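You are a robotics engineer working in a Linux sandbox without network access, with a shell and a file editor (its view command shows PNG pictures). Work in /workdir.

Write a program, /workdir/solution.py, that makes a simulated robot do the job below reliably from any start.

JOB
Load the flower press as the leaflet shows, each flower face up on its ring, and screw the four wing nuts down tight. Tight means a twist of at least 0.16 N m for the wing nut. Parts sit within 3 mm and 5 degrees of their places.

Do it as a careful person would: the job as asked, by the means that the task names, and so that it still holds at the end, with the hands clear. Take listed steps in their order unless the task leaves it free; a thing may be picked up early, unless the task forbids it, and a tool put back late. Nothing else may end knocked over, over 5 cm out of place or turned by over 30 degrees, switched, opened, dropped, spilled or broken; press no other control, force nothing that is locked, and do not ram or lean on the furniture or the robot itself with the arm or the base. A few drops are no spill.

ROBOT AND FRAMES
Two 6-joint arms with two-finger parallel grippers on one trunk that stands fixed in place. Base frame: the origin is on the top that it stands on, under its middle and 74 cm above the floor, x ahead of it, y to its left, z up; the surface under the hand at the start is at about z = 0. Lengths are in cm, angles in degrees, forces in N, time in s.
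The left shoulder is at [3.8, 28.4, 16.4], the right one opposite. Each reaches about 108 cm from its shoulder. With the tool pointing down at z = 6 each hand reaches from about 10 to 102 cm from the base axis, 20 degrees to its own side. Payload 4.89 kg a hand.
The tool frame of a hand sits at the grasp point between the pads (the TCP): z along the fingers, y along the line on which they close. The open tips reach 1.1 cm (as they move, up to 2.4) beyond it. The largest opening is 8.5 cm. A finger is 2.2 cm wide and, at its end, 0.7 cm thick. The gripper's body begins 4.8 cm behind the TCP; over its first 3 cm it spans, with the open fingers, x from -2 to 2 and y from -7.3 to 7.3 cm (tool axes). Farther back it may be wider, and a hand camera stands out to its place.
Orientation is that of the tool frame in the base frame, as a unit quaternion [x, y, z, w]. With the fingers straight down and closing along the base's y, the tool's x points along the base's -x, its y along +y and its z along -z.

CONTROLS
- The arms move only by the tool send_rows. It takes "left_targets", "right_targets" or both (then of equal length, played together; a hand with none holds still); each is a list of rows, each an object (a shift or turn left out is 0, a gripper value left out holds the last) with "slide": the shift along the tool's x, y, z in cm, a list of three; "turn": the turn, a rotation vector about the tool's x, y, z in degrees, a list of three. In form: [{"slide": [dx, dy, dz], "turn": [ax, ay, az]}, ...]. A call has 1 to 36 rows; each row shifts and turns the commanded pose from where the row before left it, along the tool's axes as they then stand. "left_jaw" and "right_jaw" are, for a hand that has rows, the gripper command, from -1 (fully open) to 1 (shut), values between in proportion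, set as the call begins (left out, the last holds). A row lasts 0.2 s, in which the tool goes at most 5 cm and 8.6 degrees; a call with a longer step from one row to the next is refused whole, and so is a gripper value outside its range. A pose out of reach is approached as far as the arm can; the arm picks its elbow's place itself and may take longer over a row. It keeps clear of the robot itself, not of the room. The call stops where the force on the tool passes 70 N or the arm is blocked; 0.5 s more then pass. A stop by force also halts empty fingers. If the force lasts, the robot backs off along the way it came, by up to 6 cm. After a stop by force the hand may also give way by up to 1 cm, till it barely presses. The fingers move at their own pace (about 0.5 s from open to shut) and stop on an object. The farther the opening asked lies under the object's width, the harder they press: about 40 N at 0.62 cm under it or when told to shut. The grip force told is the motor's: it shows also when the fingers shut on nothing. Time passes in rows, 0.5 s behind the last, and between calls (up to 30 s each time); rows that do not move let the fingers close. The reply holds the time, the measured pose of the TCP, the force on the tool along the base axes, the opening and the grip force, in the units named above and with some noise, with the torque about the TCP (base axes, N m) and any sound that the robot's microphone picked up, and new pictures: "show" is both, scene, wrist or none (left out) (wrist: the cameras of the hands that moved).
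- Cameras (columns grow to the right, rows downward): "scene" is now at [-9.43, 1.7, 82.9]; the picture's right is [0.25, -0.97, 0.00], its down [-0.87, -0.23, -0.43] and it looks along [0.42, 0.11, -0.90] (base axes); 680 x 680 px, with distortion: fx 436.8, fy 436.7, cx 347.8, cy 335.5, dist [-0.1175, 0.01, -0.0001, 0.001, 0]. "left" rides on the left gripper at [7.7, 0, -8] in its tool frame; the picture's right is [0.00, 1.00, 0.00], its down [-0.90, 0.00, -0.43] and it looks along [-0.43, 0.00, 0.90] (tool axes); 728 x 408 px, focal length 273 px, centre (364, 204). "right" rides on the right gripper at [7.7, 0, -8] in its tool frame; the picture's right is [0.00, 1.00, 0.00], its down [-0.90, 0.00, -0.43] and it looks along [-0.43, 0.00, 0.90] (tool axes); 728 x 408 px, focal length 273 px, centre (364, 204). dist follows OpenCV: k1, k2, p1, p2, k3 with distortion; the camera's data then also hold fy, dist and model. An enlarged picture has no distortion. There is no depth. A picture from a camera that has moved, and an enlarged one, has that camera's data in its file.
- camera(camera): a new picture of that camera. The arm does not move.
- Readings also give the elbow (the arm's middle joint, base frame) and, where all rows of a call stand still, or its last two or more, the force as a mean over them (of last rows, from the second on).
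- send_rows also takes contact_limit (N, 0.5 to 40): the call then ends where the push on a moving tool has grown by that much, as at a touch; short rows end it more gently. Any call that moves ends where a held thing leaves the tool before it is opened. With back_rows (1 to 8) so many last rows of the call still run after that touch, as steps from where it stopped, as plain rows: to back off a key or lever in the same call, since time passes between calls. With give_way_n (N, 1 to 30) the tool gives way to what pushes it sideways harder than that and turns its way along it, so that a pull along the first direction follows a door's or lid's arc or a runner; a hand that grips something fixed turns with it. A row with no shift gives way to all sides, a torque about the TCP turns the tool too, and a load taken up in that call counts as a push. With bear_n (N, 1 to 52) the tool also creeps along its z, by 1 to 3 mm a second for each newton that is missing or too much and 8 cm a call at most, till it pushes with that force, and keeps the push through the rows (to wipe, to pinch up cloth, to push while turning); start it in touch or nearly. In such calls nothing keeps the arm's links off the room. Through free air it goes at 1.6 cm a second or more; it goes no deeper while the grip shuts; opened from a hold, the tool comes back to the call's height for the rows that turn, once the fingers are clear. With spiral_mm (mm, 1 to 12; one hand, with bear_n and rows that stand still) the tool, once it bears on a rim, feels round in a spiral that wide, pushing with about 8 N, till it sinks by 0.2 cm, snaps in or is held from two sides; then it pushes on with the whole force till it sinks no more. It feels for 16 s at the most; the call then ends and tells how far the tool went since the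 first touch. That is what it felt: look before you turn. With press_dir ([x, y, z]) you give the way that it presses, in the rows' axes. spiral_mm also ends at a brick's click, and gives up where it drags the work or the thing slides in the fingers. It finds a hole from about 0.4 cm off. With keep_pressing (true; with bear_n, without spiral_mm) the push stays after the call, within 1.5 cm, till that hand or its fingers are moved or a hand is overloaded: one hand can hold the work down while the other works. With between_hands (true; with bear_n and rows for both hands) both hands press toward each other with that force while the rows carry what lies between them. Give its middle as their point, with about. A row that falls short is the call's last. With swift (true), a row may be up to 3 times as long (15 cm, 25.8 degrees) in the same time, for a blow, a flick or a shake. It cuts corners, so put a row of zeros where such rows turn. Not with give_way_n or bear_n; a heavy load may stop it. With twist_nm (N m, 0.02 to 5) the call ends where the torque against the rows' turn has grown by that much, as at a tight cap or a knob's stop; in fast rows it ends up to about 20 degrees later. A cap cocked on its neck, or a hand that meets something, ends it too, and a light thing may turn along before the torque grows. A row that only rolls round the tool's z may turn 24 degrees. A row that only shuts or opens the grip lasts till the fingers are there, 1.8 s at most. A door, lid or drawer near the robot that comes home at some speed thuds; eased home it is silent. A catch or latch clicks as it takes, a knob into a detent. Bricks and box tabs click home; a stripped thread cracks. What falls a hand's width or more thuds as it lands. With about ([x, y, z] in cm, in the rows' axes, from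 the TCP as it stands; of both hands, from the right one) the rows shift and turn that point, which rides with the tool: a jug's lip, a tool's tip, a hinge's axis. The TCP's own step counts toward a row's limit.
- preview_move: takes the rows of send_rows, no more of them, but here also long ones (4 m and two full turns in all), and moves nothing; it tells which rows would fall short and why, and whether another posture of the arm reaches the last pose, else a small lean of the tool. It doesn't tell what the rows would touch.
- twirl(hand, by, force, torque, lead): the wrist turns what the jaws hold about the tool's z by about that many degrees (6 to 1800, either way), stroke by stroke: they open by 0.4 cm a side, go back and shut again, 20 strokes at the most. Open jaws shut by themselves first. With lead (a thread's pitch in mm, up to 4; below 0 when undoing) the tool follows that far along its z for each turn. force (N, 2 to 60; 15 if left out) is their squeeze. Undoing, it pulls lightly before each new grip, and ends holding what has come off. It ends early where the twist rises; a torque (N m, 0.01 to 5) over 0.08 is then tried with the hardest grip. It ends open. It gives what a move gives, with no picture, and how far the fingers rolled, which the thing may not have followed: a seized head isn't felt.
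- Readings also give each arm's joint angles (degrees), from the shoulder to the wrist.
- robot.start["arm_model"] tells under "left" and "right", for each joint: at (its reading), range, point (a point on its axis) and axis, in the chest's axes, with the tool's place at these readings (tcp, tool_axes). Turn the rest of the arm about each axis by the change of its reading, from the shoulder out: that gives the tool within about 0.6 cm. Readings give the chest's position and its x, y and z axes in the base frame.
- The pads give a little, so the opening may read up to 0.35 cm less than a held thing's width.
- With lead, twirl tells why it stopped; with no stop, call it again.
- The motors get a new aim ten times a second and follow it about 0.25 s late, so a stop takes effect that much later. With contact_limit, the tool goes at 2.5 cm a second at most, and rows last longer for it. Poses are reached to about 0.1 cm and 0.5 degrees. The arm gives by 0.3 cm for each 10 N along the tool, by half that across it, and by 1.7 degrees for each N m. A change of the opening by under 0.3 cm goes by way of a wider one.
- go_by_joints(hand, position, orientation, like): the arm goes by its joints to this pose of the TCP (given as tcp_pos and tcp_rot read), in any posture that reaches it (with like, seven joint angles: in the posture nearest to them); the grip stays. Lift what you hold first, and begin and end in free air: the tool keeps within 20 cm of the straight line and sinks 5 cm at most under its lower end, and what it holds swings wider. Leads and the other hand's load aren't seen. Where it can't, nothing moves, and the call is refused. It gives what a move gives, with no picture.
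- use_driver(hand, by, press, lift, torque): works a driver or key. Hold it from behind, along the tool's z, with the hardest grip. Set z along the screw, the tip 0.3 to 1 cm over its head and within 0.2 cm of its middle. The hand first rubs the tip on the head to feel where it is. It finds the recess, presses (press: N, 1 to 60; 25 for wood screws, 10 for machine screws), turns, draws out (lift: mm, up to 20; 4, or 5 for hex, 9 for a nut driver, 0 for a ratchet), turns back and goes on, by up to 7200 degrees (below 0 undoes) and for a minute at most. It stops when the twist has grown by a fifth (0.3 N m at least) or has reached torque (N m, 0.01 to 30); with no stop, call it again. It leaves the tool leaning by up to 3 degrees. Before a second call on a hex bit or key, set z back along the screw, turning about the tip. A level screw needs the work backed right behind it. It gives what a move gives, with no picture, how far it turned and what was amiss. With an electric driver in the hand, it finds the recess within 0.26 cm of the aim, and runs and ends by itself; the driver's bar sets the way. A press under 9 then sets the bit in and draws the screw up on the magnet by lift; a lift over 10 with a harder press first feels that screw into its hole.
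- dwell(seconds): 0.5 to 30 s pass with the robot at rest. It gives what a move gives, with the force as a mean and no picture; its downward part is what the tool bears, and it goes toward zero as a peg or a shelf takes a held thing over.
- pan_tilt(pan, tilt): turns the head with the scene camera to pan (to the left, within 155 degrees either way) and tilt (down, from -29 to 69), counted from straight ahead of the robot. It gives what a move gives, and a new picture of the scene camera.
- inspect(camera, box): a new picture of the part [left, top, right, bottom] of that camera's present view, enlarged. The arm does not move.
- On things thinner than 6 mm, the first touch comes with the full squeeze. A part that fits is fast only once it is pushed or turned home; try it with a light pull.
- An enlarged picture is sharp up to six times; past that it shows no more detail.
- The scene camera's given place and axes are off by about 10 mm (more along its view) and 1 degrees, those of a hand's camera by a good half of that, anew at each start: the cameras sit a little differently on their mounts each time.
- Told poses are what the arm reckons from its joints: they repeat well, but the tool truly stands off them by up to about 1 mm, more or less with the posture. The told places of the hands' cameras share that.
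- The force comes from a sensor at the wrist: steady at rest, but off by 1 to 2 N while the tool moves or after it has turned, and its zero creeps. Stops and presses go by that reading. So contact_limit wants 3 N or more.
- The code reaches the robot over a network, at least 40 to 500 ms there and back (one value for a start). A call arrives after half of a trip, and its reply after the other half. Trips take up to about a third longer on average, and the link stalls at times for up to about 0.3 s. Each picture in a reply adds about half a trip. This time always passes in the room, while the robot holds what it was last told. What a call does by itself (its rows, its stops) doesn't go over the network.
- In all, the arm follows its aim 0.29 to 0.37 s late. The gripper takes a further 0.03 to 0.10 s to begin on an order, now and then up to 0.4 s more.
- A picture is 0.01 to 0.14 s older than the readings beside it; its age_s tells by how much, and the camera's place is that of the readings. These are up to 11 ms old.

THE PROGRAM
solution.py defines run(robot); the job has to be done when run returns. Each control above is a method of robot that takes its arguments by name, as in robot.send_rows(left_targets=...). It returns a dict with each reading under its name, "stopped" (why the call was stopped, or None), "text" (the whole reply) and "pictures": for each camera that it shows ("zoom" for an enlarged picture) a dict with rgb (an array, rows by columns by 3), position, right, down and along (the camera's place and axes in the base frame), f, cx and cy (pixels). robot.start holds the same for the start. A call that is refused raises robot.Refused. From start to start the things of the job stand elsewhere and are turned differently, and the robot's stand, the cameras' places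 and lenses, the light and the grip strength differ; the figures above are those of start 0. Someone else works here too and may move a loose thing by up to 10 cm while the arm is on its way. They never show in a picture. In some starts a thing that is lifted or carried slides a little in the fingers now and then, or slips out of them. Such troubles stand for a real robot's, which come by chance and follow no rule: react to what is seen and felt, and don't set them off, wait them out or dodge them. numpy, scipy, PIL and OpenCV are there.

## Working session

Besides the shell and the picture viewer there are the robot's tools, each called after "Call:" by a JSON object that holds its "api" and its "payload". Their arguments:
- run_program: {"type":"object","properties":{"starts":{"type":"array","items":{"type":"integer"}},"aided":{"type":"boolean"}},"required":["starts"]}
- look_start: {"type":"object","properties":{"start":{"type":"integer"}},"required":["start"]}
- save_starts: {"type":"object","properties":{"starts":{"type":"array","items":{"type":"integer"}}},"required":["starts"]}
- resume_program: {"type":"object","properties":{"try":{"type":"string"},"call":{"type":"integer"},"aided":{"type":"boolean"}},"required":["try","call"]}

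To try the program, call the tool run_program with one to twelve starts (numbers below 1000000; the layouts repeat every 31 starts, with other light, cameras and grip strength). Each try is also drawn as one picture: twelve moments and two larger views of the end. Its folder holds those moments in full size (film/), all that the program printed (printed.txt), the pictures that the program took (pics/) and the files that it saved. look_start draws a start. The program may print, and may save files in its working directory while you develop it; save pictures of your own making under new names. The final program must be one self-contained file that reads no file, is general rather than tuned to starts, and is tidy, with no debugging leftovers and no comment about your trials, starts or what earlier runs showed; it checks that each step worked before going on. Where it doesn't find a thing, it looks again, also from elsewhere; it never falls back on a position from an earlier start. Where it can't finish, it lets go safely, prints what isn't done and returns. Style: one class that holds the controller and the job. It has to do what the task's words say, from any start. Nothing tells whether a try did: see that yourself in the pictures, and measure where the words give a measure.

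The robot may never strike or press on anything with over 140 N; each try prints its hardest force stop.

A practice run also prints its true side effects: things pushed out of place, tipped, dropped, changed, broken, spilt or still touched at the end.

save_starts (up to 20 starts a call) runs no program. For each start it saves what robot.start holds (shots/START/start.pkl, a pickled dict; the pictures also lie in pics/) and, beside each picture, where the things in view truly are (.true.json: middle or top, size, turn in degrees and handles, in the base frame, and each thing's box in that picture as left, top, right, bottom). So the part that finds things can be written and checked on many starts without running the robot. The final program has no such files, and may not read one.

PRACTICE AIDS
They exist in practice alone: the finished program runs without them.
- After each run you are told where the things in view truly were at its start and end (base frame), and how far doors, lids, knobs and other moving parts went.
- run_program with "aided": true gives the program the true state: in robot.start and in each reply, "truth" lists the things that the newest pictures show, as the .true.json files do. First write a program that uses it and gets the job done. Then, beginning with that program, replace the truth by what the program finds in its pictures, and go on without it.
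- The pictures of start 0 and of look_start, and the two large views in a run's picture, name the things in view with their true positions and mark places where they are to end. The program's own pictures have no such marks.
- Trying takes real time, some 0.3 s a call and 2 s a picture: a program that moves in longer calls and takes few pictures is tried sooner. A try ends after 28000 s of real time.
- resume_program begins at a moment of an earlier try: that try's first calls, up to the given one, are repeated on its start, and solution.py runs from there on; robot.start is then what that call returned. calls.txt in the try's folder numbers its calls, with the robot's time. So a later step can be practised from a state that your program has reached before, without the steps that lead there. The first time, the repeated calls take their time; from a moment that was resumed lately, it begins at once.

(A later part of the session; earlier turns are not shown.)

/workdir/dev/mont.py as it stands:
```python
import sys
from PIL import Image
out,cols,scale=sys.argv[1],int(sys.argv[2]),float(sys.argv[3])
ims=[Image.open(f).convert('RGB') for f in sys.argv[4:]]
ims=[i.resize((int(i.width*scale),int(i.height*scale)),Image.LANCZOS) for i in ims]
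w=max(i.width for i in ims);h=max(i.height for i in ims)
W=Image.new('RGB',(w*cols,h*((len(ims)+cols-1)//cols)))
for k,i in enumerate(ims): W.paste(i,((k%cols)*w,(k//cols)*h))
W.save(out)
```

```bash
cd /workdir; cat src/55_pick.py
```

```text
    # ------------------------------------------------- gripping from above

    def grip_pose(self, grip, pose, yaw, lean=0):
        """Tool pose for a grip on a part; a finger that leans reaches down with its corner."""
        size = GRIPS[grip]
        middle = pose[:3, 3] + size.bearing * pose[:3, 2] * (1, 1, 0)
        corner = middle + self.spin(UP, yaw) @ (FINGER_HALF * max(1 + lean / 50, -0.1), 0, -size.depth)
        return self.pointing_down(corner, yaw, lean) @ self.frame((FINGER_HALF, 0, -self.tip_reach(size.width)))

    def way_in(self, grip, pose, yaw, lean=0):
        """Tool poses that lead to a grip: with the camera over the part, ready to go down, nearly there, and there.

        A hand that leans far comes in level, since it can get closer to an arm's foot low down.
        """
        goal = self.grip_pose(grip, pose, yaw, lean)
        near = self.shifted(goal, self.spin(UP, yaw) @ ((2.4, 0, 0.1) if lean < -20 else (0, 0, 0.9)))
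        ready = self.shifted(near, (7.1 if grip == "board" else 3.6) * UP)
        return [self.shifted(ready, self.spin(UP, yaw) @ (self.mounts["left"][0, 3], 0, 5)), ready, near, goal]

    @staticmethod
    def fallen(pose):
        return pose[2, 2] < np.cos(np.radians(15))

    def grips(self, thing, awkward):
        """Grips and yaws for a part: a washer across its rail, a nut by its boss or, just to move it, by its wing tips.

        The fingers close on a fallen nut along the line that it has tipped about.
        """
        yaw = self.yaw_of(thing.pose)
        if self.fallen(thing.pose):
            grip, turn = ("wings", 90) if abs(thing.pose[2, 1]) > abs(thing.pose[2, 0]) else ("nut", 0)
            return [(grip, yaw + turn + half) for half in (0, 180)]
        if thing.kind == "nut":
            turns = [("nut", 0)] + [("nut", 22), ("nut", -22), ("wings", 90), ("wings", 78), ("wings", 102)] * awkward
            return [(grip, yaw + turn + half) for grip, turn in turns for half in (0, 180)]
        if thing.kind == "washer" and self.rail is not None and abs(thing.pose[2, 3] - WASHER_TOP) < 0.3:
            return [("washer", self.rail), ("washer", self.rail + 180)]
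        return [(thing.kind, turn) for turn in range(0, 360, 30)]

    def pick_plans(self, things, leans):
        """Ways to grip one of the parts, those with enough room and little travel first."""
        plans = []
        for thing, hand, lean in product(things, self.arms, leans):
            for grip, yaw in self.grips(thing, leans == LEANS):
                path = self.way_in(grip, thing.pose, yaw, lean)
                ignore = (thing, "table", "parked", self.stack if self.in_press(thing.pose) else None)
                room = self.clearance(hand, self.line(*path), GRIPS[grip].width + 1.2, ignore, -1)
                if room <= -1:
                    continue
                room = min(room, 1.5, *(self.slack(hand, pose) for pose in path[1:]))
                roll = abs(self.wrap(yaw - self.heading(hand, thing.pose[:3, 3])))
                failures = sum(np.dot(self.gap(path[-1], tried), (1, 0.1)) < 2 for tried in self.failed_grips)
                tipped_ahead = thing.pose[:3, 2] @ self.spin(UP, yaw)[:, 0]
                merit = room - self.gap(self.pose(hand), path[0])[0] / 200 - roll / 500 + lean / 60 - tipped_ahead
                plans.append(SimpleNamespace(merit=merit - failures - (grip != thing.kind) / 2, room=room - failures,
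                                             thing=thing, hand=hand, grip=grip, yaw=yaw, lean=lean, path=path))
        return sorted(plans, key=lambda plan: -plan.merit)

    def plan_pick(self, things):
        """A way to grip one of the parts, upright if there is room for that."""
        leans = [(0,), LEANS] if things[0].kind in ("washer", "nut") else [(0,)]
        for tight, some, self.swing in product((False, True), leans, SWINGS):
            plans = [plan for plan in self.pick_plans(things, some) if (plan.room < 0.3) == tight]
            for plan in sorted(plans[:30], key=lambda plan: plan.hand != plans[0].hand):
                self.take_over(plan.hand)
                if self.way_to(plan.hand, *plan.path):
                    return plan
        raise RuntimeError(f"no hand has room to grip a {things[0].kind}")

    def refine(self, view, kind, pose, free=(0, 1)):
        """A part's exact pose at the height of a rough one, and how well it fits; a washer may mirror the dark hand."""
        if kind == "nut":
            pose, share = self.find_flat_ring(view, pose, BORE_RADIUS, BOSS_RADIUS, 0.8)
            return pose, 1.6 * share
        if kind == "board":
            return self.fit([view], kind, pose, FLOATING, (0.4, 0.2, 0.15))
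        fitted = self.fit([view], kind, pose, list(free), (0.45, 0.3, 0.2, 0.2))
        if kind == "washer" and fitted[1] < 0.6:
            return max(fitted, self.fit([view], "dark washer", pose, list(free), (0.45, 0.3, 0.2, 0.2)), key=lambda fit: fit[1])
        return fitted

    def sight(self, view, thing, within):
        """A part's pose in an enlarged picture and how well it fits; no pose, if it is not about where it was."""
        grip, best = GRIPS[thing.kind], (None, 0 if thing.kind == "nut" else 0.45)
        for height in (thing.pose[2, 3], *np.add(grip.rests, grip.face)):
            expected = self.on_level(thing.pose, height, view)
            for pose in self.finders[thing.kind](view, height) or [expected]:
                if self.gap(pose, expected)[0] < within + 1:
                    pose, share = self.refine(view, thing.kind, pose)
                    self.debug("sight", thing.kind, share, pose[:3, 3], self.yaw_of(pose))
                    best = max(best, (pose, share), key=lambda fit: fit[1])
            if best[1] > 0.7:
                break
        return best

    def locate(self, hand, thing, grip, yaw, lean=0):
        """Measures a part from two sides and ends above it; a part that isn't there is forgotten."""
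        views, sights, pose = [], [], thing.pose
        for index, within in enumerate((2.0, 1.5)):
            self.travel(hand, self.way_in(grip, pose, yaw, lean)[index], GRIPS[grip].width + 1.2)
            views.append(self.zoom(hand, pose[:3, 3], 12 if thing.kind == "board" else 3.2 + within))
            pose, share = self.sight(views[-1], thing, within)
            if pose is None or (share < 0.7 and thing.kind == "nut" and self.brass_outline(views[-1], pose[:3, 3]) is None):
                self.forget(thing)
                raise RuntimeError(f"a {thing.kind} is not where it was")
            sights.append((pose[:3, 3], share))
            thing.pose = pose = self.flat(pose[:3, 3], self.yaw_of(thing.pose if index else pose))
        thing.measured = True
        points, shares = zip(*sights)
        if thing.kind == "nut" and min(shares) < 0.7:
            pose, miss = self.fit_nut(views, points)
            self.debug("nut outline", pose[:3, 3], self.yaw_of(pose), pose[2, :3], miss)
            if self.fallen(pose) or min(shares) < 0.45:
                self.require(miss < 0.1, "a nut moved while it was measured")
                thing.pose = pose if self.fallen(pose) else self.flat(pose[:3, 3], self.yaw_of(pose))
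                return
        first, second = (view.pose[:3, 3] for view in views)
        along, across = points[0] - first, points[1] - second
        lengths = np.linalg.lstsq(np.c_[along, -across], second - first, rcond=None)[0]
        point = first + lengths[0] * along
        miss = np.linalg.norm(point - second - lengths[1] * across)
        self.debug("locate", thing.kind, point, "miss", miss)
        self.require(miss < 0.25 and abs(point[2] - thing.pose[2, 3]) < 1.2, f"a {thing.kind} moved while it was measured")
        thing.pose = self.flat(point, self.yaw_of(thing.pose))

    def close_on(self, hand, grip):
        """Shuts the fingers on a part and gives the opening asked for.

        A gentle grip grows in short steps, since a firm one crushes a flower and tips a washer.
        """
        for opening in grip.width - grip.squeeze - np.arange(7) * 0.03:
            if grip.gentle:
                self.set_jaws(hand, opening + 0.33)
            self.set_jaws(hand, opening)
            if self.now[hand + "_finger_force"] >= grip.gentle:
                break
        return opening

    def take_up(self, plan):
        """Measures a part, grips it and lifts it; False if it turns out to need another grip."""
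        thing, hand, kind, grip = plan.thing, plan.hand, plan.thing.kind, GRIPS[plan.grip]
        self.debug("pick", kind, hand, thing.pose[:3, 3], plan.grip, plan.yaw, plan.lean, plan.room, self.swing)
        before = thing.pose
        self.failed_grips.append(plan.path[-1])
        self.locate(hand, thing, plan.grip, plan.yaw, plan.lean)
        if before[:3, 2] @ thing.pose[:3, 2] < np.cos(np.radians(15)):
            self.failed_grips.pop()
            return False
        yaw = plan.yaw + self.wrap(self.yaw_of(thing.pose) - self.yaw_of(before), 180) * (kind == "nut")
        *_, ready, near, goal = self.way_in(plan.grip, thing.pose, yaw, plan.lean)
        self.require(self.postures(hand, [ready, near, goal]) and self.in_reach(hand, [ready, near, goal]),
                     f"a {kind} is out of reach")
        self.set_jaws(hand, grip.width + 0.7 - plan.lean / 100)
        self.require(not self.move(hand, ready, near, step=0.5, swing=5, contact_limit=5), f"the way to a {kind} is blocked")
        touched = self.move(hand, goal, step=0.15, contact_limit=4)
        self.require(self.gap(self.pose(hand), goal)[0] < max(0.4, grip.depth if touched else 0),
                     f"the fingers do not get down to a {kind}")
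        if touched:
            self.slide(hand, 0.06 * UP)
        else:
            self.settle(hand, goal[:3, 3], 0.08, 2)
        asked = self.close_on(hand, grip)
        show(self, hand, "gripped")
        here = self.pose(hand)
        out = [self.shifted(here, pose[:3, 3] - goal[:3, 3]) for pose in (near, ready)]
        self.held = SimpleNamespace(hand=hand, kind=kind, pose=np.linalg.inv(here) @ thing.pose, width=grip.width,
                                    asked=asked, back=[*out[::-1], here], opening=grip.width + 0.8, away=out,
                                    watched=not self.fallen(thing.pose))
        if self.move(hand, *out, step=0.5 if self.by_the_tips() else 1.3):
            self.move(hand, out[-1], step=1.3)
        self.forget(thing)
        if kind == "board" and thing.pose[2, 3] > BLOCK_TOP:
            self.note("block", self.shifted(thing.pose, -BOARD_THICK * UP))
        self.require(self.still_held(hand), f"the {kind} did not come along")
        self.failed_grips.pop()
        if kind == "washer" and not plan.lean and abs(thing.pose[2, 3] - WASHER_TOP) < 0.3:
            self.rail_places.append(self.flat(thing.pose[:3, 3], yaw))
        spots = [(x, y, -0.6) for x, y in product(np.linspace(-7.2, 7.2, 7), repeat=2)] if kind == "board" else [ORIGIN]
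        radius = BOXES[kind][0][1][0] if len(spots) == 1 else 1.1
        self.load[hand] = np.c_[self.apply(self.held.pose, spots), np.full(len(spots), radius)]
        return True

    def by_the_tips(self):
        """Whether a washer is held by the very ends of the fingers, as one is that lay flat; it needs an easy hand."""
        held = self.held
        return held is not None and held.kind == "washer" and held.pose[2, 3] > self.tip_reach(held.width) - 0.35

    def spare_places(self, kind):
        """Where the face of a part may come to lie for a while, with the yaw of the hand."""
        if kind == "washer":
            return [place @ self.flat(ORIGIN, half) for place in self.rail_places for half in (0, 180)]
        shifts = (-2, 0, 2) if kind == "board" else (0,)
        return [block.pose @ self.flat((x, y, GRIPS[kind].face), turn) for block in self.known("block")
                for x, y in product(shifts, repeat=2) for turn in range(0, 360, 15 if kind == "board" else 45)]

    def set_aside(self):
        """Sets the held part down, as upright as the hand can lean it, where there is room round it."""
        hand, kind = self.held.hand, self.held.kind
        lean = np.clip(np.degrees(np.arctan2(-self.held.pose[0, 2], -self.held.pose[2, 2])), *RIGHTING_LEANS)
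        goals = [self.pointing_down(place[:3, 3], self.yaw_of(place), lean) @ self.frame(-self.held.pose[:3, 3])
                 for place in self.spare_places(kind)]
        if kind == "board":
            goals = [goal for goal in goals if not self.overhangs_press(goal @ self.held.pose, 1.0)]
        rooms = [min(self.clearance(hand, [self.shifted(goal, 2 * UP)]), 1.0,
                     self.clearance(hand, [goal], None, ("table", *self.known("block"))) + 0.6)
                 - np.dot(self.gap(self.pose(hand), goal), (0.005, 0.002)) for goal in goals]
        roomy = [goals[index] for index in np.argsort(rooms)[::-1] if rooms[index] > -1]
        goal = self.first_with_way(hand, lambda: roomy, lambda goal: [self.shifted(goal, 4 * UP), goal])
        self.require(goal is not None, f"there is no place to set a {kind} down")
        self.debug("set aside", kind, goal[:3, 3], lean)
        self.travel(hand, self.shifted(goal, 4 * UP))
        self.require(self.still_held(hand), f"the {kind} has slipped out")
        self.require(not self.move(hand, self.shifted(goal, 0.9 * UP), step=0.5, contact_limit=6),
                     f"the way down for a {kind} is blocked")
        self.move(hand, goal, step=0.12, contact_limit=4)
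        pose = self.pose(hand) @ self.held.pose
        self.note(kind, self.flat(pose[:3, 3], self.yaw_of(pose)))
        self.release(hand, self.held.opening)
        self.slide(hand, 5 * UP, step=1.5)

    def first_with_way(self, hand, choices, path):
        """The first of choices() whose path a hand can follow, with the other arm swung out as far as that needs."""
        for self.swing in SWINGS[SWINGS.index(self.swing):]:
            self.take_over(hand)
            for choice in choices()[:12]:
                if self.way_to(hand, *path(choice)):
                    return choice
        return None

    def strays(self, kind, place):
        """The loose parts that lie in the press, the one nearest to a place first."""
        return sorted((thing for thing in self.known(kind) if self.in_press(thing.pose)),
                      key=lambda thing: np.linalg.norm(thing.pose[:3, 3] - place))

    def pick(self, kind, place=ORIGIN):
        """Takes up a part for a place with an upright hand and gives that hand; strays come first."""
        for _ in range(6):
            plan = self.plan_pick(self.strays(kind, place)[:1] or self.stock(kind))
            if self.take_up(plan):
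                if not plan.lean and plan.grip == kind and not self.fallen(plan.thing.pose):
                    return plan.hand
                self.set_aside()
        raise RuntimeError(f"no {kind} lies where it can be gripped upright")

    def still_held(self, hand):
        """Whether the part is between the fingers; measures anew where it is in them."""
        held = self.held
        if held is None or held.hand != hand or abs(self.width(hand) - held.width) > 0.3:
            return False
        if not held.watched:
            return True
        expected = self.pose(hand) @ held.pose
        view = self.zoom(hand, expected[:3, 3], 12 if held.kind == "board" else 2.4)
        if held.kind == "board":
            pose, share = self.fit([view], "board", expected, FREE)
        else:
            pose, share = self.refine(view, held.kind, expected, TIPPING if held.kind == "washer" else (0, 1))
        self.debug("in hand", held.kind, share, self.coordinates(np.linalg.inv(expected) @ pose))
        if share > 0.3:
            before, held.pose = held.pose[0, 3], self.mounts[hand] @ np.linalg.inv(view.told) @ pose
            self.debug("held at", held.pose[:3, 3], held.pose[0, 3] - before)
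            shift = held.pose[0, 3] - before
            if held.kind != "board" and (1.4 * abs(shift) if held.kind == "washer" else shift) > SLIDE_SHOWS:
                self.shift_along_sight(0, before)
        return share > 0.3

    def shift_along_sight(self, axis, value):
        """Corrects the held part's place along the camera's line of sight, till one tool coordinate has a value.

        The camera looks at it aslant, so a part that has slid down or up in the fingers seems to have gone forward or back.
        """
        camera = (self.mounts[self.held.hand] @ self.corrections[self.held.hand])[:3, 3]
        ray = self.held.pose[:3, 3] - camera
        self.held.pose[:3, 3] = camera + ray * (value - camera[axis]) / ray[axis]

    def release(self, hand, opening):
        self.held, self.load[hand] = None, NO_LOAD
        self.set_jaws(hand, opening)

    def best_yaw(self, hand, kind, pose, yaws, measuring=False):
        """The yaw that leaves the most room at a place in the press; measuring needs room for a look from above."""
        def path(yaw):
            goal = self.grip_pose(kind, pose, yaw)
            return [*self.way_in(kind, pose, yaw)[:measuring], self.shifted(goal, 7 * UP), goal]

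        def merit(yaw):
            room = self.clearance(hand, path(yaw), GRIPS[kind].width + 0.8, (self.stack, "table"))
            return min(room, 1.5) - abs(self.wrap(yaw - self.heading(hand, pose[:3, 3]))) / 500

        yaw = self.first_with_way(hand, lambda: sorted(yaws, key=merit, reverse=True), path)
        if yaw is None and self.held:
            self.failed_grips.append(self.held.back[-1])
        self.require(yaw is not None, f"the {hand} hand has no room at the place for a {kind}")
        return yaw

    def hold_over(self, hand, point, height):
        """Brings the middle of the held part straight over a point, with the TCP at a height."""
        position = np.array([*(point - self.pose(hand)[:3, :3] @ self.held.pose[:3, 3])[:2], height])
        self.slide(hand, position - self.pose(hand)[:3, 3] + 0.2 * UP)
        self.settle(hand, position, 0.04, 4)

    def view_of_stack(self):
        """An enlarged picture of the stack from straight above, past the fingers of the hand that is at work."""
        self.take_over(self.busy)
        middle = self.pad_seat(self.busy, 0, self.level)[:3, 3]
        yaw = self.heading(self.busy, middle)
        yaw += self.wrap(self.yaw_of(self.press[self.busy]) - yaw, 90)
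        self.require(self.look_down(self.busy, middle, self.level + 30, yaw, 14.5), "there is no room to look at the press")
        return self.zoom(self.busy, middle, 12)

    def note_strays(self, view, kind, places, within):
        """Notes the parts that lie on the stack, but not in one of the places."""
        self.forget(*[thing for thing in self.known(kind) if self.in_press(thing.pose)])
        for pose in self.finders[kind](view, self.level + GRIPS[kind].face):
            pose, share = self.refine(view, kind, pose)
            if share > 0.5 and self.in_press(pose) and all(np.hypot(*(pose[:3, 3] - place)[:2]) > within for place in places):
                self.debug("stray", kind, pose[:3, 3])
                self.note(kind, pose)

    # ------------------------------------------------------------- flowers

    def flower_place(self, hand, corner, share=0.5):
        """Where a flower's heart belongs: between its ring's place in the press (share 0) and the ring itself (1)."""
        seat = self.pad_seat(hand, 0, self.level + HEART_HEIGHT)
        return self.apply(self.between(seat, seat @ self.pad_shift, share), np.array([*corner, 0]) * RING_OFFSET)

    def bare_rings(self, kind, corners):
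        """Looks at the top pad and gives the rings that have no flower on their middle."""
        view, seat = self.view_of_stack(), self.pad_seat(self.busy, 0, self.level)
        pad, share = self.fit([view], "pad", seat)
        if share > 0.4:
            self.pad_shift = np.linalg.inv(seat) @ pad
        places = {corner: self.flower_place(self.busy, corner) for corner in corners}
        fits = {corner: self.refine(view, kind, self.flat(place)) for corner, place in places.items()}
        self.debug("rings", share, self.coordinates(self.pad_shift), [(round(share, 2), (pose[:2, 3] - places[c][:2]).round(2).tolist()) for c, (pose, share) in fits.items()])
        filled = [corner for corner, (pose, share) in fits.items() if share > 0.6 and all(
            np.linalg.norm(pose[:3, 3] - self.flower_place(self.busy, corner, end)) < FLOWER_LEEWAY for end in (0, 1))]
        self.note_strays(view, kind, [places[corner] for corner in filled], 1.0)
        return [corner for corner, place in places.items() if corner not in filled
                and (self.strays(kind, place) or self.chart(view, self.flat(place), 0.5, 0.05).blue.mean() > 0.5)]

    def lay_flower(self, kind, corner):
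        """Lays a flower on a ring; where one has just missed it, the aim leans the other way."""
        place = self.flower_place(self.busy, corner)
        misses = [(stray.pose[:3, 3] - place) * (1, 1, 0) for stray in self.strays(kind, place)]
        hand, grip = self.pick(kind, place), GRIPS[kind]
        place = self.flower_place(hand, corner) - sum(miss / 2 for miss in misses if np.linalg.norm(miss) < 0.4)
        turns = np.degrees(np.arctan2(corner[1], corner[0])) + np.array([0, 180]) if any(corner) else np.arange(0, 360, 45)
        yaw = self.best_yaw(hand, kind, self.flat(place), self.yaw_of(self.press[hand]) + turns)
        goal = self.grip_pose(kind, self.flat(place), yaw)
        self.travel(hand, self.shifted(goal, (BOLT_TOP + 3 - self.level) * UP))
        self.move(hand, self.shifted(goal, 1.8 * UP), step=1.5)
        self.require(self.still_held(hand), f"the {kind} has slipped out")
        self.hold_over(hand, place, self.level + 0.12 + max(self.tip_reach(grip.width), self.held.pose[2, 3] + HEART_HEIGHT))
        self.release(hand, grip.width + 0.7)
        self.slide(hand, 8 * UP, step=2)
        self.stack.pose = self.shifted(self.stack.pose, (self.level + FLOWER_THICK - self.stack.pose[2, 3]) * UP)
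```

```bash
cd /workdir; cat src/60_board.py src/65_bolts.py src/80_job.py; cat dev/final.py dev/hooks.py dev/mk.sh dev/bench.py dev/ed.py
```

```text
    # ----------------------------------------------------------- top board

    def overhangs_press(self, board, margin):
        """Whether the top board, at a pose, comes within a margin of the place of the pads."""
        x, y, _ = np.abs(self.apply(np.linalg.inv(self.bolts.pose) @ board, self.square(BOARD_HALF, None, 0).points)).T
        return ((np.maximum(x, y) < PAD_HALF + margin) & (x + y < PAD_HALF + PAD_SIDE_HALF + 1.4 * margin)).any()

    def clear_press(self):
        """Moves the top board back on its block if it lies in the way of the pads."""
        for board in self.known("board"):
            if self.overhangs_press(board.pose, 0.5) and self.take_up(self.plan_pick([board])):
                self.set_aside()

    def lay_board(self):
        hand = self.pick("board")
        seat = self.pad_seat(hand, 0, self.level + BOARD_THICK)
        square = self.yaw_of(seat) + self.yaw_of(self.pose(hand)) + 180 - self.yaw_of(self.pose(hand) @ self.held.pose)
        load, self.load[hand] = self.load[hand], NO_LOAD
        seat = seat @ self.flat(ORIGIN, self.best_yaw(hand, "board", seat, square + np.arange(0, 360, 90)) - square)
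        self.load[hand], rise = load, BOLT_TOP - self.level
        hiding_base = self.shifted(seat, (rise + 2) * UP) @ np.linalg.inv(self.held.pose) @ self.frame((2, 0, 0))
        for offset in ((0, 0, 0), (0, 0, 0), (0.15, 0, 0), (-0.15, 0, 0), (0, 0.15, 0), (0, -0.15, 0), None):
            self.travel(hand, hiding_base)
            self.require(offset and self.still_held(hand), "the top board does not go over the bolts")
            goal = self.shifted(seat, (rise + 0.4) * UP + offset) @ np.linalg.inv(self.held.pose)
            self.move(hand, self.shifted(goal, UP), goal, step=0.7, swing=2)
            self.settle(hand, goal[:3, 3], 0.05, 4)
            short = rise + 0.4
            for push in (7, 12):
                if short > 0.4:
                    self.slide(hand, -(short + 0.3) * UP, step=0.15, contact_limit=push)
                    short = (self.pose(hand) @ self.held.pose)[2, 3] - seat[2, 3]
                    self.debug("board short", short)
            if short <= 0.4:
                break
            self.slide(hand, (rise + 1 - short) * UP)
        self.release(hand, GRIPS["board"].width + 1.5)
        self.slide(hand, 7 * UP, step=2)
        self.level += BOARD_THICK
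        self.stack.pose = self.shifted(self.stack.pose, BOARD_THICK * UP)
        self.note("lid", self.stack.pose)

    # ---------------------------------------------------- washers and nuts

    def on_bolt(self, hand, corner, height):
        return self.apply(self.press[hand], (*np.multiply(corner, BOLT_OFFSET), height - BASE_TOP))

    def thread_on(self, hand, corner, depth):
        """Measures a bolt's tip and slips the held washer or nut over it, far enough to stay and at most by depth."""
        kind, grip = self.held.kind, GRIPS[self.held.kind]
        tip = self.on_bolt(hand, corner, BOLT_TOP)
        place = self.flat(tip + grip.face * UP)
        yaw = self.best_yaw(hand, kind, self.shifted(place, 3 * UP), self.heading(hand, tip) + np.arange(0, 360, 45), True)
        self.travel(hand, self.way_in(kind, place, yaw)[0])
        seen, share = self.find_flat_ring(self.zoom(hand, tip, 1.2), self.flat(tip), 0, BOLT_TIP_RADIUS, 0.35)
        self.debug("tip", share, seen[:3, 3] - tip)
        tip = seen[:3, 3] if share > 0.35 else tip
        self.move(hand, self.shifted(self.grip_pose(kind, place, yaw), 2 * UP), step=1.0 if self.by_the_tips() else 3.0)
        if not self.by_the_tips():
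            self.set_jaws(hand, self.held.asked - 0.35)
        for offset in ((0, 0, 0), (0, 0, 0), (-0.13, 0, 0), (0.13, 0, 0), (0, 0.13, 0), (0, -0.13, 0)):
            self.require(self.still_held(hand), f"the {kind} has slipped out")
            self.require((self.pose(hand) @ self.held.pose)[2, 2] > np.cos(np.radians(9)), f"the {kind} has tipped in the fingers")
            touching = BOLT_TOP + grip.face + self.held.pose[2, 3]
            self.hold_over(hand, tip + self.pose(hand)[:3, :3] @ offset, touching + 0.45)
            self.slide(hand, -(depth + 0.45) * UP, step=0.12, contact_limit=4)
            reached = touching - self.pose(hand)[2, 3]
            if TIP_TAPER < reached < 0.5:
                self.debug("pushing again", reached)
                self.slide(hand, (reached - depth) * UP, step=0.08, contact_limit=5)
                reached = touching - self.pose(hand)[2, 3]
            self.debug("threaded", kind, reached)
            if reached > 0.45:
                self.release(hand, grip.width + 0.8)
                self.slide(hand, 4 * UP, step=2)
                return
            self.shift_along_sight(2, self.held.pose[2, 3] + max(TIP_TAPER - reached, 0))
            self.slide(hand, 1.0 * UP)
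        raise RuntimeError(f"the {kind} does not go over its bolt")

    def bare_bolts(self):
        """Looks at the top board and gives the bolts that have no washer round them."""
        view = self.view_of_stack()
        places = {corner: self.on_bolt(self.busy, corner, self.level + WASHER_THICK) for corner in CROSSWISE}
        charts = {corner: self.chart(view, self.flat(place), 0.9, 0.05) for corner, place in places.items()}
        self.debug("bolts", [(chart.wood | chart.brown | chart.yellow).mean().round(2) for chart in charts.values()])
        self.note_strays(view, "washer", places.values(), 1.2)
        return [corner for corner, chart in charts.items() if (chart.wood | chart.brown | chart.yellow).mean() > 0.35]

    def lay_washer(self, corner):
        hand = self.pick("washer")
        below = max(self.tip_reach(GRIPS["washer"].width) - self.held.pose[2, 3] - WASHER_THICK, 0)
        self.thread_on(hand, corner, max(BOLT_TOP - self.level - below - 0.15, 0.6))

    def bolts_without_nuts(self):
        """Looks at the top board and gives the bolts that have no nut on them."""
        view = self.view_of_stack()
        self.forget(*self.known("fitted nut"))
        places = {corner: self.on_bolt(self.busy, corner, BOLT_TOP) for corner in CROSSWISE}
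        bare = []
        for corner, place in places.items():
            chart = self.chart(view, self.flat(place), 0.8, 0.05)
            self.debug("brass", chart.yellow.mean())
            if chart.yellow.mean() > 0.25:
                self.note("fitted nut", self.flat(place))
            else:
                bare.append(corner)
        self.note_strays(view, "nut", places.values(), 1.5)
        return bare

    def lay_nut(self, corner):
        self.thread_on(self.pick("nut"), corner, 1.0)

    def straddle(self, hand, nut, height):
        """Tool pose with a finger on either side of a nut's wings, and with room for the wrist to turn on."""
        yaw = self.yaw_of(self.pose(hand)) + 180
        winding = self.winding(hand) + yaw - self.yaw_of(nut.pose)
        return self.pointing_down((*nut.pose[:2, 3], height), yaw + self.winding(hand) - self.wrap(winding + 35, 180) + 35)

    def stroke(self, hand, briskly):
        """Turns the wrist to the end of its stroke; True, with the fingers open, if the nut came tight on the way.

        The sensor's zero wanders as the wrist turns, so the twist is taken against a reading with the fingers open.
        """
        if briskly:
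            self.roll(hand, STROKE_END - self.winding(hand), 16, twist_nm=0.2)
        twists = [self.now[hand + "_torque"][2]]
        while (winding := self.winding(hand)) < STROKE_END - 4:
            step = 8 if twists[-1] - min(twists[-5:]) < 0.08 and twists[-1] - min(twists) < 0.16 else 3
            stopped = self.roll(hand, step)
            self.require("left the tool" in stopped if stopped else self.winding(hand) > winding + 0.3,
                         "the hand is stopped while it turns a nut")
            twists.append(self.now[hand + "_torque"][2])
            if twists[-1] - min(twists) >= AIMED_TWIST:
                self.set_jaws(hand, CLEAR_OF_WINGS)
                self.debug("probe", self.winding(hand), np.array(twists[-9:]), self.now[hand + "_torque"][2])
                twists = [self.now[hand + "_torque"][2], twists[-1]]
                if twists[1] - twists[0] >= AIMED_TWIST:
                    return True
                self.set_jaws(hand, ASTRIDE_WINGS)
        return False

    def hand_for_nut(self, place):
        """A hand whose wrist has room to turn both ways over a place; gets the other one out of its way."""
        for self.swing, hand in product(SWINGS, sorted(self.arms, key=lambda hand: hand != self.busy)):
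            middle = self.pointing_down(place, self.heading(hand, place))
            joints = self.inverse(hand, middle)
            if joints is None:
                continue
            turns = np.linspace(-STROKE_END - 30, STROKE_END + 10, 9) - self.winding(hand, joints)
            poses = [self.nudged(middle, (0, 0, 0, 0, 0, turn)) for turn in turns]
            if self.clearance(hand, poses, CLEAR_OF_WINGS, (self.stack, self.bolts, "parked", *self.known("fitted nut"))) > 0:
                self.take_over(hand)
                if self.way_to(hand, self.shifted(poses[0], 4 * UP), *poses):
                    return hand
        raise RuntimeError("no hand has room to turn a nut")

    def screw_down(self, corner):
        """Pushes a nut round by its wings, half a turn at a time, until it is tight on its washer."""
        if corner in self.bolts_without_nuts():
            self.lay_nut(corner)
        seated = self.level + WASHER_THICK + BOSS_HEIGHT
        height = seated + 0.15 + self.tip_reach(ASTRIDE_WINGS)
        hand = self.hand_for_nut(self.on_bolt(self.busy, corner, height))
        nut = SimpleNamespace(kind="nut", pose=self.flat(self.on_bolt(hand, corner, BOLT_TOP + 0.2)))
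        yaws = self.heading(hand, nut.pose[:3, 3]) + np.arange(0, 360, 45)
        self.locate(hand, nut, "nut", self.best_yaw(hand, "nut", self.shifted(nut.pose, 3 * UP), yaws, True))
        start = self.straddle(hand, nut, height)
        self.travel(hand, self.shifted(start, 3.5 * UP), ASTRIDE_WINGS)
        self.set_jaws(hand, ASTRIDE_WINGS)
        self.require(not self.move(hand, start, step=0.5, contact_limit=5), "the way to a nut's wings is blocked")
        to_go = nut.pose[2, 3] - seated
        while True:
            self.settle(hand, start[:3, 3], 0.08, 3)
            if self.stroke(hand, to_go > 0.19):
                break
            self.debug("stroke", to_go, self.winding(hand), self.pose(hand)[:3, 3], self.width(hand), self.now[hand + "_torque"][2])
            to_go -= THREAD_PITCH / 2
            self.require(to_go > -0.4, "a nut turns without getting tight")
            self.set_jaws(hand, CLEAR_OF_WINGS)
            self.require(not self.roll(hand, -2 * STROKE_END), "the hand is stopped while it turns back")
            self.set_jaws(hand, ASTRIDE_WINGS)
        self.slide(hand, 4 * UP, step=2)
        self.require(to_go < 0.3, "a nut is stuck above its washer")

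    # ----------------------------------------------------------------- job

    def let_go(self):
        """Puts back what is held, opens the fingers and draws the working hand clear."""
        hand, held = self.busy, self.held
        away = [self.nudged(self.pose(hand), (0, 0, -4, 0, 0, 0))]
        if self.still_held(hand) or (held and self.now[hand + "_finger_force"] > 0.3 and self.width(hand) > 0.3):
            try:
                self.slide(hand, 4 * UP, step=1.5)
                self.travel(hand, held.back[0])
                self.move(hand, *held.back[1:], step=0.4, contact_limit=5)
                away = held.away
            except (RuntimeError, self.robot.Refused):
                self.slide(hand, -self.pose(hand)[2, 3] * UP, step=0.5, contact_limit=5)
                away = [self.nudged(self.pose(hand), (0, 0, -4, 0, 0, 0))]
        self.release(hand, held.opening if held else self.width(hand) + 0.8)
        self.move(hand, *away, step=1.3, swing=4)
        self.slide(hand, max(0, 16 - self.pose(hand)[2, 3]) * UP, step=2)
        if abs(self.winding(hand)) > 160:
            self.roll(hand, -20 * np.sign(self.winding(hand)))
        for _ in range(4):
            if self.inverse(hand, self.pose(hand)) is None:
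                outward = (self.pose(hand)[:3, 3] - self.arms[hand].points[0]) * (1, 1, 0)
                reach = np.linalg.norm(outward)
                self.slide(hand, outward / reach * np.clip(EASY_REACH - reach, -3, 3), step=0.5, contact_limit=8)

    def recover(self):
        """After a setback: frees the hand and looks at what now lies below it."""
        self.let_go()
        if self.busy in self.press and self.look_down(self.busy, self.pose(self.busy)[:3, 3] * (1, 1, 0), 34):
            self.take_stock(self.look(self.busy))

    def attempt(self, step, *arguments):
        for _ in range(TRIES - 1):
            try:
                return step(*arguments)
            except (RuntimeError, ValueError, self.robot.Refused) as trouble:
                print(f"Trying again: {trouble}")
                self.debug("SETBACK", trouble)
                with suppress(RuntimeError, self.robot.Refused):
                    self.recover()
        return step(*arguments)

    def fill(self, empty_places, put):
        """Puts parts in until a look shows none of their places empty."""
        def put_next():
            empty = empty_places()
            if empty:
                put(empty[0])
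            return not empty

        self.require(any(self.attempt(put_next) for _ in range(4 + TRIES)), "the parts do not stay in their places")

    def work(self):
        pad = partial(self.attempt, self.lay_pad)
        steps = [
            ("finding the press and its parts", partial(self.attempt, self.get_ready)),
            ("making room in the press", partial(self.attempt, self.clear_press)),
            ("the first pad", pad),
            ("the daisies", partial(self.fill, partial(self.bare_rings, "daisy", CORNERS), partial(self.lay_flower, "daisy"))),
            ("the second pad", pad),
            ("the gerbera", partial(self.fill, partial(self.bare_rings, "gerbera", [(0, 0)]), partial(self.lay_flower, "gerbera"))),
            ("the third pad", pad),
            ("the top board", partial(self.attempt, self.lay_board)),
            ("the washers", partial(self.fill, self.bare_bolts, self.lay_washer)),
            ("putting on the wing nuts", partial(self.fill, self.bolts_without_nuts, self.lay_nut)),
            *[(f"tightening wing nut {number}", partial(self.attempt, self.screw_down, corner))
              for number, corner in enumerate(CROSSWISE, 1)],
        ]
        steps = steps[getattr(self, "skip", 0):]
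        try:
            while steps:
                steps[0][1]()
                self.skip = getattr(self, "skip", 0) + 1; checkpoint(self, f"s{self.skip}")
                steps.pop(0)
            print("The press is loaded and its four wing nuts are tight.")
        except Exception as trouble:
            print(f"Stopped: {trouble}. Not done: {', '.join(name for name, _ in steps)}.")
            self.debug(__import__("traceback").format_exc())
            with suppress(RuntimeError, self.robot.Refused):
                self.let_go()
        for hand in (self.busy, OTHER[self.busy]):
            with suppress(RuntimeError, self.robot.Refused):
                self.park(hand)


def run(robot):
    FlowerPress(robot).work()
"""Builds the final solution.py from src, without the lines that serve development."""
import glob,re,sys
text=''.join(open(f).read() for f in sorted(glob.glob('/workdir/src/[0-8]*.py')))
lines=[l for l in text.splitlines() if not re.search(r'self\.debug\(|show\(self|checkpoint\(|"skip"',l)]
open(sys.argv[1] if len(sys.argv)>1 else '/workdir/solution.py','w').write('\n'.join(lines)+'\n')

import pickle, os
np.set_printoptions(precision=2,suppress=True,linewidth=200)
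def _debug(s,*a):
    print(f"[{s.now['t']:.0f}s #{getattr(s,'ncalls',0)}]",*[round(float(x),3) if isinstance(x,(float,np.floating)) else x for x in a],file=open('log.txt','a'))
FlowerPress.debug=_debug
_call=FlowerPress.call
def _counted(s,control,**k):
    s.ncalls=getattr(s,'ncalls',0)+1
    r=_call(s,control,**k)
    keys=set(r)-{'text','pictures'}
    extra=[l for l in r['text'].splitlines() if l.split(':')[0] not in keys or l.split(':')[0] not in _START]
    print(f"#{s.ncalls} {control}",{a:(b if not a.endswith('targets') else len(b)) for a,b in k.items()},*[f"{h[0]}={r.get(h+'_tcp_pos')} j={r.get(h+'_joint angles')} w={r.get(h+'_width')} F={r.get(h+'_wrist_force')}" for h in ('left','right') if h+'_targets' in k],' | '.join(extra)[:600],file=open('text.txt','a'))
    return r
_START={'t','chest position','chest axes','head pan, tilt'}|{h+'_'+x for h in ('left','right') for x in ('tcp_pos','tcp_rot','wrist_force','torque','width','finger_force','joint angles','elbow')}
FlowerPress.call=_counted
STATE=('things','press','stack','bolts','corrections','gains','mounts','load','ncalls')
def checkpoint(s,name):
    d={k:v for k,v in s.__dict__.items() if k not in ('robot','now','arms','models','finders','whole')}
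    d['told']=s.whole['scene'].told
    d['start']={'arm_model':s.robot.start['arm_model'],'pictures':{c:{**p,'rgb':p['rgb'].shape} for c,p in s.robot.start['pictures'].items()}}
    pickle.dump(d,open(f'ck_{name}_{s.ncalls}.pkl','wb')); s.debug('checkpoint',name)
def restore(robot,blob):
    import base64,zlib
    d=pickle.loads(zlib.decompress(base64.b85decode(blob)))
    st=d.pop('start')
    for p in st['pictures'].values(): p['rgb']=np.zeros(p['rgb'],np.uint8)
    robot.start.update(st)
    s=FlowerPress(robot); s.whole['scene'].told=d.pop('told'); s.__dict__.update(d); [t.__dict__.setdefault("measured",False) for t in s.things]; return s
def show(s,h,tag=''):
    t=s.now
    s.debug(tag, h, t[h+'_tcp_pos'], 'F', t[h+'_wrist_force'], 'T', t[h+'_torque'], 'w', t[h+'_width'], t[h+'_finger_force'], t.get('stopped') or '')
def truth(rep,name):
    return [(t['centre'],t['yaw'],t['tilt']) for t in rep.get('truth',[]) if t['name']==name and abs(t['centre'][0]-31)<12] or ''
def bevelfix(s):
    for h in s.arms: s.corrections[h]=np.linalg.inv(s.mounts[h])@s.frame((0,0,0.13))@s.mounts[h]@s.corrections[h]
    T=s.whole['scene'].told; s.corrections['scene']=np.linalg.inv(T)@s.frame((0,0,-0.13))@T@s.corrections['scene']
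#!/bin/bash
# mk.sh experiment.py [checkpoint.pkl]
cat /workdir/src/[0-8]*.py /workdir/dev/hooks.py "$1" > /workdir/solution.py
if [ -n "$2" ]; then python3 - "$2" >> /workdir/solution.py <<'P'
import sys,pickle,base64,zlib
d=pickle.load(open(sys.argv[1],'rb'))
for p in d['start']['pictures'].values(): p['rgb']=getattr(p['rgb'],'shape',p['rgb'])
print('BLOB=%r'%base64.b85encode(zlib.compress(pickle.dumps(d))).decode())
P
fi
python3 -m py_compile /workdir/solution.py
exec(open('/workdir/dev/off.py').read())
KIND={'blotter pad':'pad','daisy head':'daisy','gerbera head':'gerbera','press top board':'board','washer':'washer','wing nut':'nut'}
def scene(n):
    s=FlowerPress(Fake(n)); view=s.whole['scene']
    b=s.find_bases(view)
    base=s.on_level(b[0],BASE_TOP,view) if b else None
    if base is None:
        return None
    base=s.flat(base[:3,3],s.wrap(s.yaw_of(base),90))
    s.stack,s.bolts=s.note('stack',base),s.note('bolts',base)
    s.press={'left':base,'right':base,'scene':base}
    for p in s.find_pots(view): s.note('pot',p)
    for p in s.find_leaflets(view):
        s.note('leaflet',p); s.note('wall',s.flat(s.apply(p,(LEAFLET_LENGTH,0,0))))
    for t in things(n):
        k=KIND.get(t['name'])
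        if k:
            z={'pad':3.2,'daisy':2.3,'gerbera':2.3,'board':3.7,'washer':2.0}.get(k) or t['foot_top_z'][0]+1
            s.note(k,s.flat((*t['centre'][:2],z),t['yaw']))
            if k=='washer': s.rail=0
    parked(s)
    s.in_reach=lambda h,p:True
    def travel(h,g,o=None): put(s,h,g)
    s.travel=travel
    return s
def why(self,hand,poses,opening,ignore):
    other=OTHER[hand]; posture=self.inverse(other,self.parking(other))
    others=np.vstack(self.spheres(other,posture,8.5))
    feet=np.array([(*arm.points[0][:2], z, 6.5) for arm in self.arms.values() for z in range(1, 18, 4)])
    mast = np.vstack([np.linspace((0, 0, 10, 2.2), (-14, 0, 80, 2.2), 24), (0, 0, 1, 5.5), (0, 0, 9, 5), (-7, 0, 10, 3)])
    mast[:, :3] = self.apply(self.flat(ORIGIN, self.now["head pan, tilt"][0]), mast[:, :3])
    names=[t.kind for t in self.things if not any(t is o for o in ignore) for _ in BOXES[t.kind]]+['table']
    into,halves=self.boxes(ignore); best=(99,'')
    for i,pose in enumerate(poses):
        j=self.inverse(hand,pose)
        if j is None: return (-99,f'ik@{i}')
        upper,arm,tool=self.spheres(hand,j,opening); moving=np.vstack([arm,tool])
        c=[(self.sphere_gap(np.vstack([upper,moving]),others)-1.5,'other'),(self.sphere_gap(np.vstack([upper,moving]),mast)-1.5,'mast'),(self.sphere_gap(arm[-12:],np.vstack([feet,upper]))-.5,'wrist-self'),(self.sphere_gap(tool,np.vstack([feet,upper]))-1.8,'tool-self')]
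        out=np.abs(moving[:, :3] @ into[:, :3, :3].transpose(0, 2, 1) + into[:, None, :3, 3]) - halves[:, None]
        d=np.linalg.norm(np.maximum(out, 0), axis=2) + np.minimum(out.max(axis=2), 0)-moving[:,3]
        b,k=np.unravel_index(d.argmin(),d.shape); c.append((d.min(),f'{names[b]}/{k-len(arm)}'))
        m=min(c); best=min(best,(round(float(m[0]),1),m[1]+f'@{i}/{len(poses)}'))
    return best
def sub(f,a,b,n=1):
    t=open('/workdir/src/'+f).read(); assert t.count(a)>=1,(f,a); assert n==0 or t.count(a)==n,(f,a,t.count(a)); open('/workdir/src/'+f,'w').write(t.replace(a,b))
def swap(f,start,end,new):
    t=open('/workdir/src/'+f).read(); a=t.index(start); b=t.index(end,a); open('/workdir/src/'+f,'w').write(t[:a]+new+t[b:])
```

```bash
cd /workdir; cat dev/off.py; cat dev/pm.py; ls runs/072_start53 runs/072_start53/pics | head -50; ls shots | head -40; cat dev/which.py | head -30; cat dev/e81.py dev/e83.py
```

```text
import glob,json,pickle,numpy as np
src=''.join(open(f).read() for f in sorted(glob.glob('/workdir/src/[0-8]*.py')))
exec(compile(src,'sol','exec'))
class Fake:
    class Refused(Exception): pass
    def __init__(s,n): s.start=pickle.load(open(f'/workdir/shots/{n}/start.pkl','rb'))
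def things(n):
    T={}
    for c in ['scene','left','right']:
        for t in json.load(open(f'/workdir/shots/{n}/pics/000_{c}.true.json'))['things']: T[(t['name'],tuple(t['centre']))]=t
    return list(T.values())
from PIL import Image
def load(path):
    j=json.load(open(path[:-4]+'.json')); j['rgb']=np.array(Image.open(path).convert('RGB')); return j
def replay(run):
    """FlowerPress on a finished run's start pictures."""
    n=int(run.rstrip('/').split('start')[-1]); f=Fake(n if n<16 else 0)
    f.start['pictures']={c:load(f'{run}/pics/000_{c}.png') for c in('scene','left','right')}
    return FlowerPress(f)
np.set_printoptions(precision=2,suppress=True,linewidth=200)
FlowerPress.debug=lambda s,*a: print(*[round(float(x),3) if isinstance(x,(float,np.floating)) else x for x in a])
def from_ck(path):
    d=pickle.load(open(path,'rb')); f=Fake(0); st=d.pop('start'); [p.update(rgb=np.zeros(p['rgb'],np.uint8)) for p in st['pictures'].values() if isinstance(p['rgb'],tuple)]; f.start.update(st); s=FlowerPress(f); s.whole['scene'].told=d.pop('told',None); s.__dict__.update(d); return s

def put(s,h,pose,w=8.5):
    j=s.inverse(h,pose); a=np.zeros(7); a[s.arms[h].real]=j
    s.now[h+'_joint angles']=a; s.now[h+'_tcp_pos']=pose[:3,3]; s.now[h+'_tcp_rot']=Rotation.from_matrix(pose[:3,:3]).as_quat(); s.now[h+'_width']=w
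def parked(s):
    for h in s.arms:
        put(s,h,s.parking(h))
def pic(run,call):
    calls=[int(l.split()[0][1:]) for l in open(f'{run}/text.txt') if l.split()[1] in('inspect','camera','pan_tilt')]
    fs=sorted((f for f in glob.glob(f'{run}/pics/*.png') if '/000_' not in f),key=lambda f:int(f.split('/')[-1].split('_')[0]))
    assert len(fs)==len(calls),(len(fs),len(calls))
    return fs[max(i for i,c in enumerate(calls) if c<=call)]
def pic(run,call):
    calls=[int(l.split()[0][1:]) for l in open(f'{run}/text.txt') if l.split()[1] in('inspect','camera','pan_tilt')]
    fs=sorted((f for f in glob.glob(f'{run}/pics/*.png') if '/000_' not in f),key=lambda f:int(f.split('/')[-1].split('_')[0]))
    fs=fs[len(fs)-len(calls):]
    return fs[max(i for i,c in enumerate(calls) if c<=call)]
# pm.py cols scale run:call ...
import sys,subprocess
exec(open('/workdir/dev/off.py').read())
fs=[pic('runs/'+a.split(':')[0],int(c)) for a in sys.argv[3:] for c in a.split(':')[1].split(',')]
print(fs); subprocess.run(['python3','dev/mont.py','/tmp/m.png',*sys.argv[1:3],*fs])
runs/072_start53:
calls.txt
film
film.png
log.txt
pics
printed.txt
solution.py
text.txt

runs/072_start53/pics:
000_left.json
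000_left.png
000_right.json
000_right.png
000_scene.json
000_scene.png
008_scene.json
008_scene.png
009_scene.json
009_scene.png
010_scene.json
010_scene.png
011_scene.json
011_scene.png
012_scene.json
012_scene.png
013_scene.json
013_scene.png
014_scene.json
014_scene.png
023_scene.json
023_scene.png
024_scene.json
024_scene.png
025_scene.json
025_scene.png
026_scene.json
026_scene.png
027_scene.json
027_scene.png
028_scene.json
028_scene.png
029_scene.json
029_scene.png
038_scene.json
038_scene.png
039_scene.json
039_scene.png
040_scene.json
0
1
10
11
12
13
14
15
16
17
18
19
2
20
21
22
23
24
25
3
4
5
6
7
8
9
STARTS={(52.1, 20.76, 26.95): 0, (56.03, 2.97, 35.08): 1, (54.22, 14.27, 35.23): 2, (46.78, 8.18, 35.51): 3, (68.61, 41.42, 27.44): 4, (55.59, 7.52, 35.42): 5, (55.81, 5.73, 31.1): 6, (64.05, 24.5, 31.33): 7, (50.64, 24.19, 33.36): 8, (54.41, 13.7, 29.08): 9, (55.72, 6.68, 30.63): 10, (38.73, -3.44, 34.14): 11, (55.89, 4.92, 33.49): 12, (54.12, 14.89, 30.53): 13, (51.32, 22.58, 27.24): 14, (54.33, 14.01, 28.29): 15, (52.15, 20.72, 34.26): 16, (59.01, 25.61, 29.36): 17, (60.34, 21.51, 33.7): 18, (57.21, 19.28, 31.91): 19, (53.6, 16.63, 36.45): 20, (54.94, 24.72, 35.5): 21, (54.03, 15.18, 36.61): 22, (48.21, 28.7, 35.78): 23, (50.88, 23.69, 28.07): 24, (52.51, 19.76, 33.29): 25}
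def which(robot): return min(STARTS.items(),key=lambda k:np.linalg.norm(np.subtract(k[0],robot.start["left_tcp_pos"])))[1]
def run(robot):
    n=which(robot); s=FlowerPress(robot); s.attempt(s.get_ready); checkpoint(s,'s1')
    if n==20:
        s.forget(*[p for p in s.known('pad') if p.pose[0,3]>18]); s.attempt(s.lay_pad); print('pad laid')
    elif n in (17,24,25):
        global PAD_SKEWS
        PAD_SKEWS={17:((32,),(-32,),(0,)),24:((-32,),(32,),(0,)),25:((20,-20),(0,))}[n]
        for k in range(3): s.attempt(s.lay_pad); print('pad laid')
    else:
        s.attempt(s.lay_pad); s.attempt(s.lay_board)
        for k in range(3):
            ws=sorted((w for w in s.stock('washer') if w.pose[2,3]>1.5),key=lambda w:-w.pose[0,3])
            plan=s.plan_pick(ws[:1]); hand=plan.hand; s.take_up(plan)
            free=max(((x,y) for x in range(20,46,2) for y in range(-36,0,2)),key=lambda p:s.clearance(hand,[s.pointing_down((*p,3),0)],3,('table',)))
            goal=s.pointing_down((*free,1.1+s.held.pose[2,3]),0)
            s.travel(hand,s.shifted(goal,4*UP)); s.move(hand,goal,step=0.5,contact_limit=4)
            s.release(hand,3.2); s.slide(hand,5*UP,step=2)
            others=s.known('washer'); s.forget(*others); s.note('washer',s.flat((*free,0.2)))
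            s.attempt(s.lay_washer,CROSSWISE[k]); print('washer laid'); s.things+=others
        print(s.bare_bolts())
def run(robot):
    s=FlowerPress(robot); s.attempt(s.get_ready)
    ws=sorted((w for w in s.stock('washer') if w.pose[2,3]>1.5),key=lambda w:-w.pose[0,3])
    plan=s.plan_pick(ws[:1]); hand=plan.hand; s.take_up(plan)
    free=max(((x,y) for x in range(20,46,2) for y in range(-40,-30,2)),key=lambda p:s.clearance(hand,[s.pointing_down((*p,3),0)],3,('table',)))
    goal=s.pointing_down((*free,1.1+s.held.pose[2,3]),0)
    s.travel(hand,s.shifted(goal,4*UP)); s.move(hand,goal,step=0.5,contact_limit=4)
    s.release(hand,3.2); s.slide(hand,5*UP,step=2)
    thing=SimpleNamespace(kind='washer',pose=s.flat((*free,0.2)))
    out=open('out.txt','a')
    for rep in range(2):
      for gap,asked,lean in ((0.02,2.25,0),(0.06,2.25,0),(0.03,2.32,0),(0.03,1.8,0),(0.03,2.25,-40),(0.09,2.25,0),(0.03,2.25,-8)):
        try:
            yaw=s.heading(hand,thing.pose[:3,3])+17*rep+100*gap
            s.locate(hand,thing,'washer',yaw)
            goal=s.pointing_down(thing.pose[:3,3]-0.5*UP,yaw,lean)@s.frame((FINGER_HALF*(lean<0)-0.1*(lean<0),0,-s.tip_reach(2.4)))
            s.set_jaws(hand,2.8)
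            s.move(hand,s.shifted(goal,4*UP)); s.move(hand,s.shifted(goal,1.0*UP),step=0.5,contact_limit=5); f0=s.now[hand+'_wrist_force'][2]
            s.move(hand,goal,step=0.15,contact_limit=4)
            st=lambda: f"z{s.pose(hand)[2,3]:.2f} F{s.now[hand+'_wrist_force'][2]-f0:.1f} w{s.width(hand)} {s.now[hand+'_finger_force']}N | "
            line=f"gap {gap} asked {asked} lean {lean} z {thing.pose[2,3]:.2f}: "+st()
            target=np.array([*goal[:2,3],s.pose(hand)[2,3]+0.04+gap])
            s.slide(hand,(0.04+gap)*UP)
            for _ in range(6):
                e=target-s.pose(hand)[:3,3]
                if abs(e[2])<0.012: break
                s.slide(hand,0.7*e)
            line+=st()
            s.set_jaws(hand,asked); line+=st()
            s.held=SimpleNamespace(hand=hand,kind='washer',pose=np.linalg.inv(s.pose(hand))@thing.pose,width=2.4,watched=True); z=s.pose(hand)[2,3]
            if s.slide(hand,3*UP,step=0.4): s.slide(hand,2.5*UP,step=0.4)
            line+=st()
            ok=s.still_held(hand); line+=f"{ok} {s.held.pose[:3,3]} tilt {np.degrees(np.arccos(min(1,abs((s.pose(hand)@s.held.pose)[2,2])))):.0f}"
            print(line,file=out,flush=True)
            s.slide(hand,(z+0.2-s.pose(hand)[2,3])*UP,step=0.5); s.release(hand,3.4); s.slide(hand,4*UP,step=2)
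        except RuntimeError as e:
            print('ERR',e,file=out,flush=True)
```

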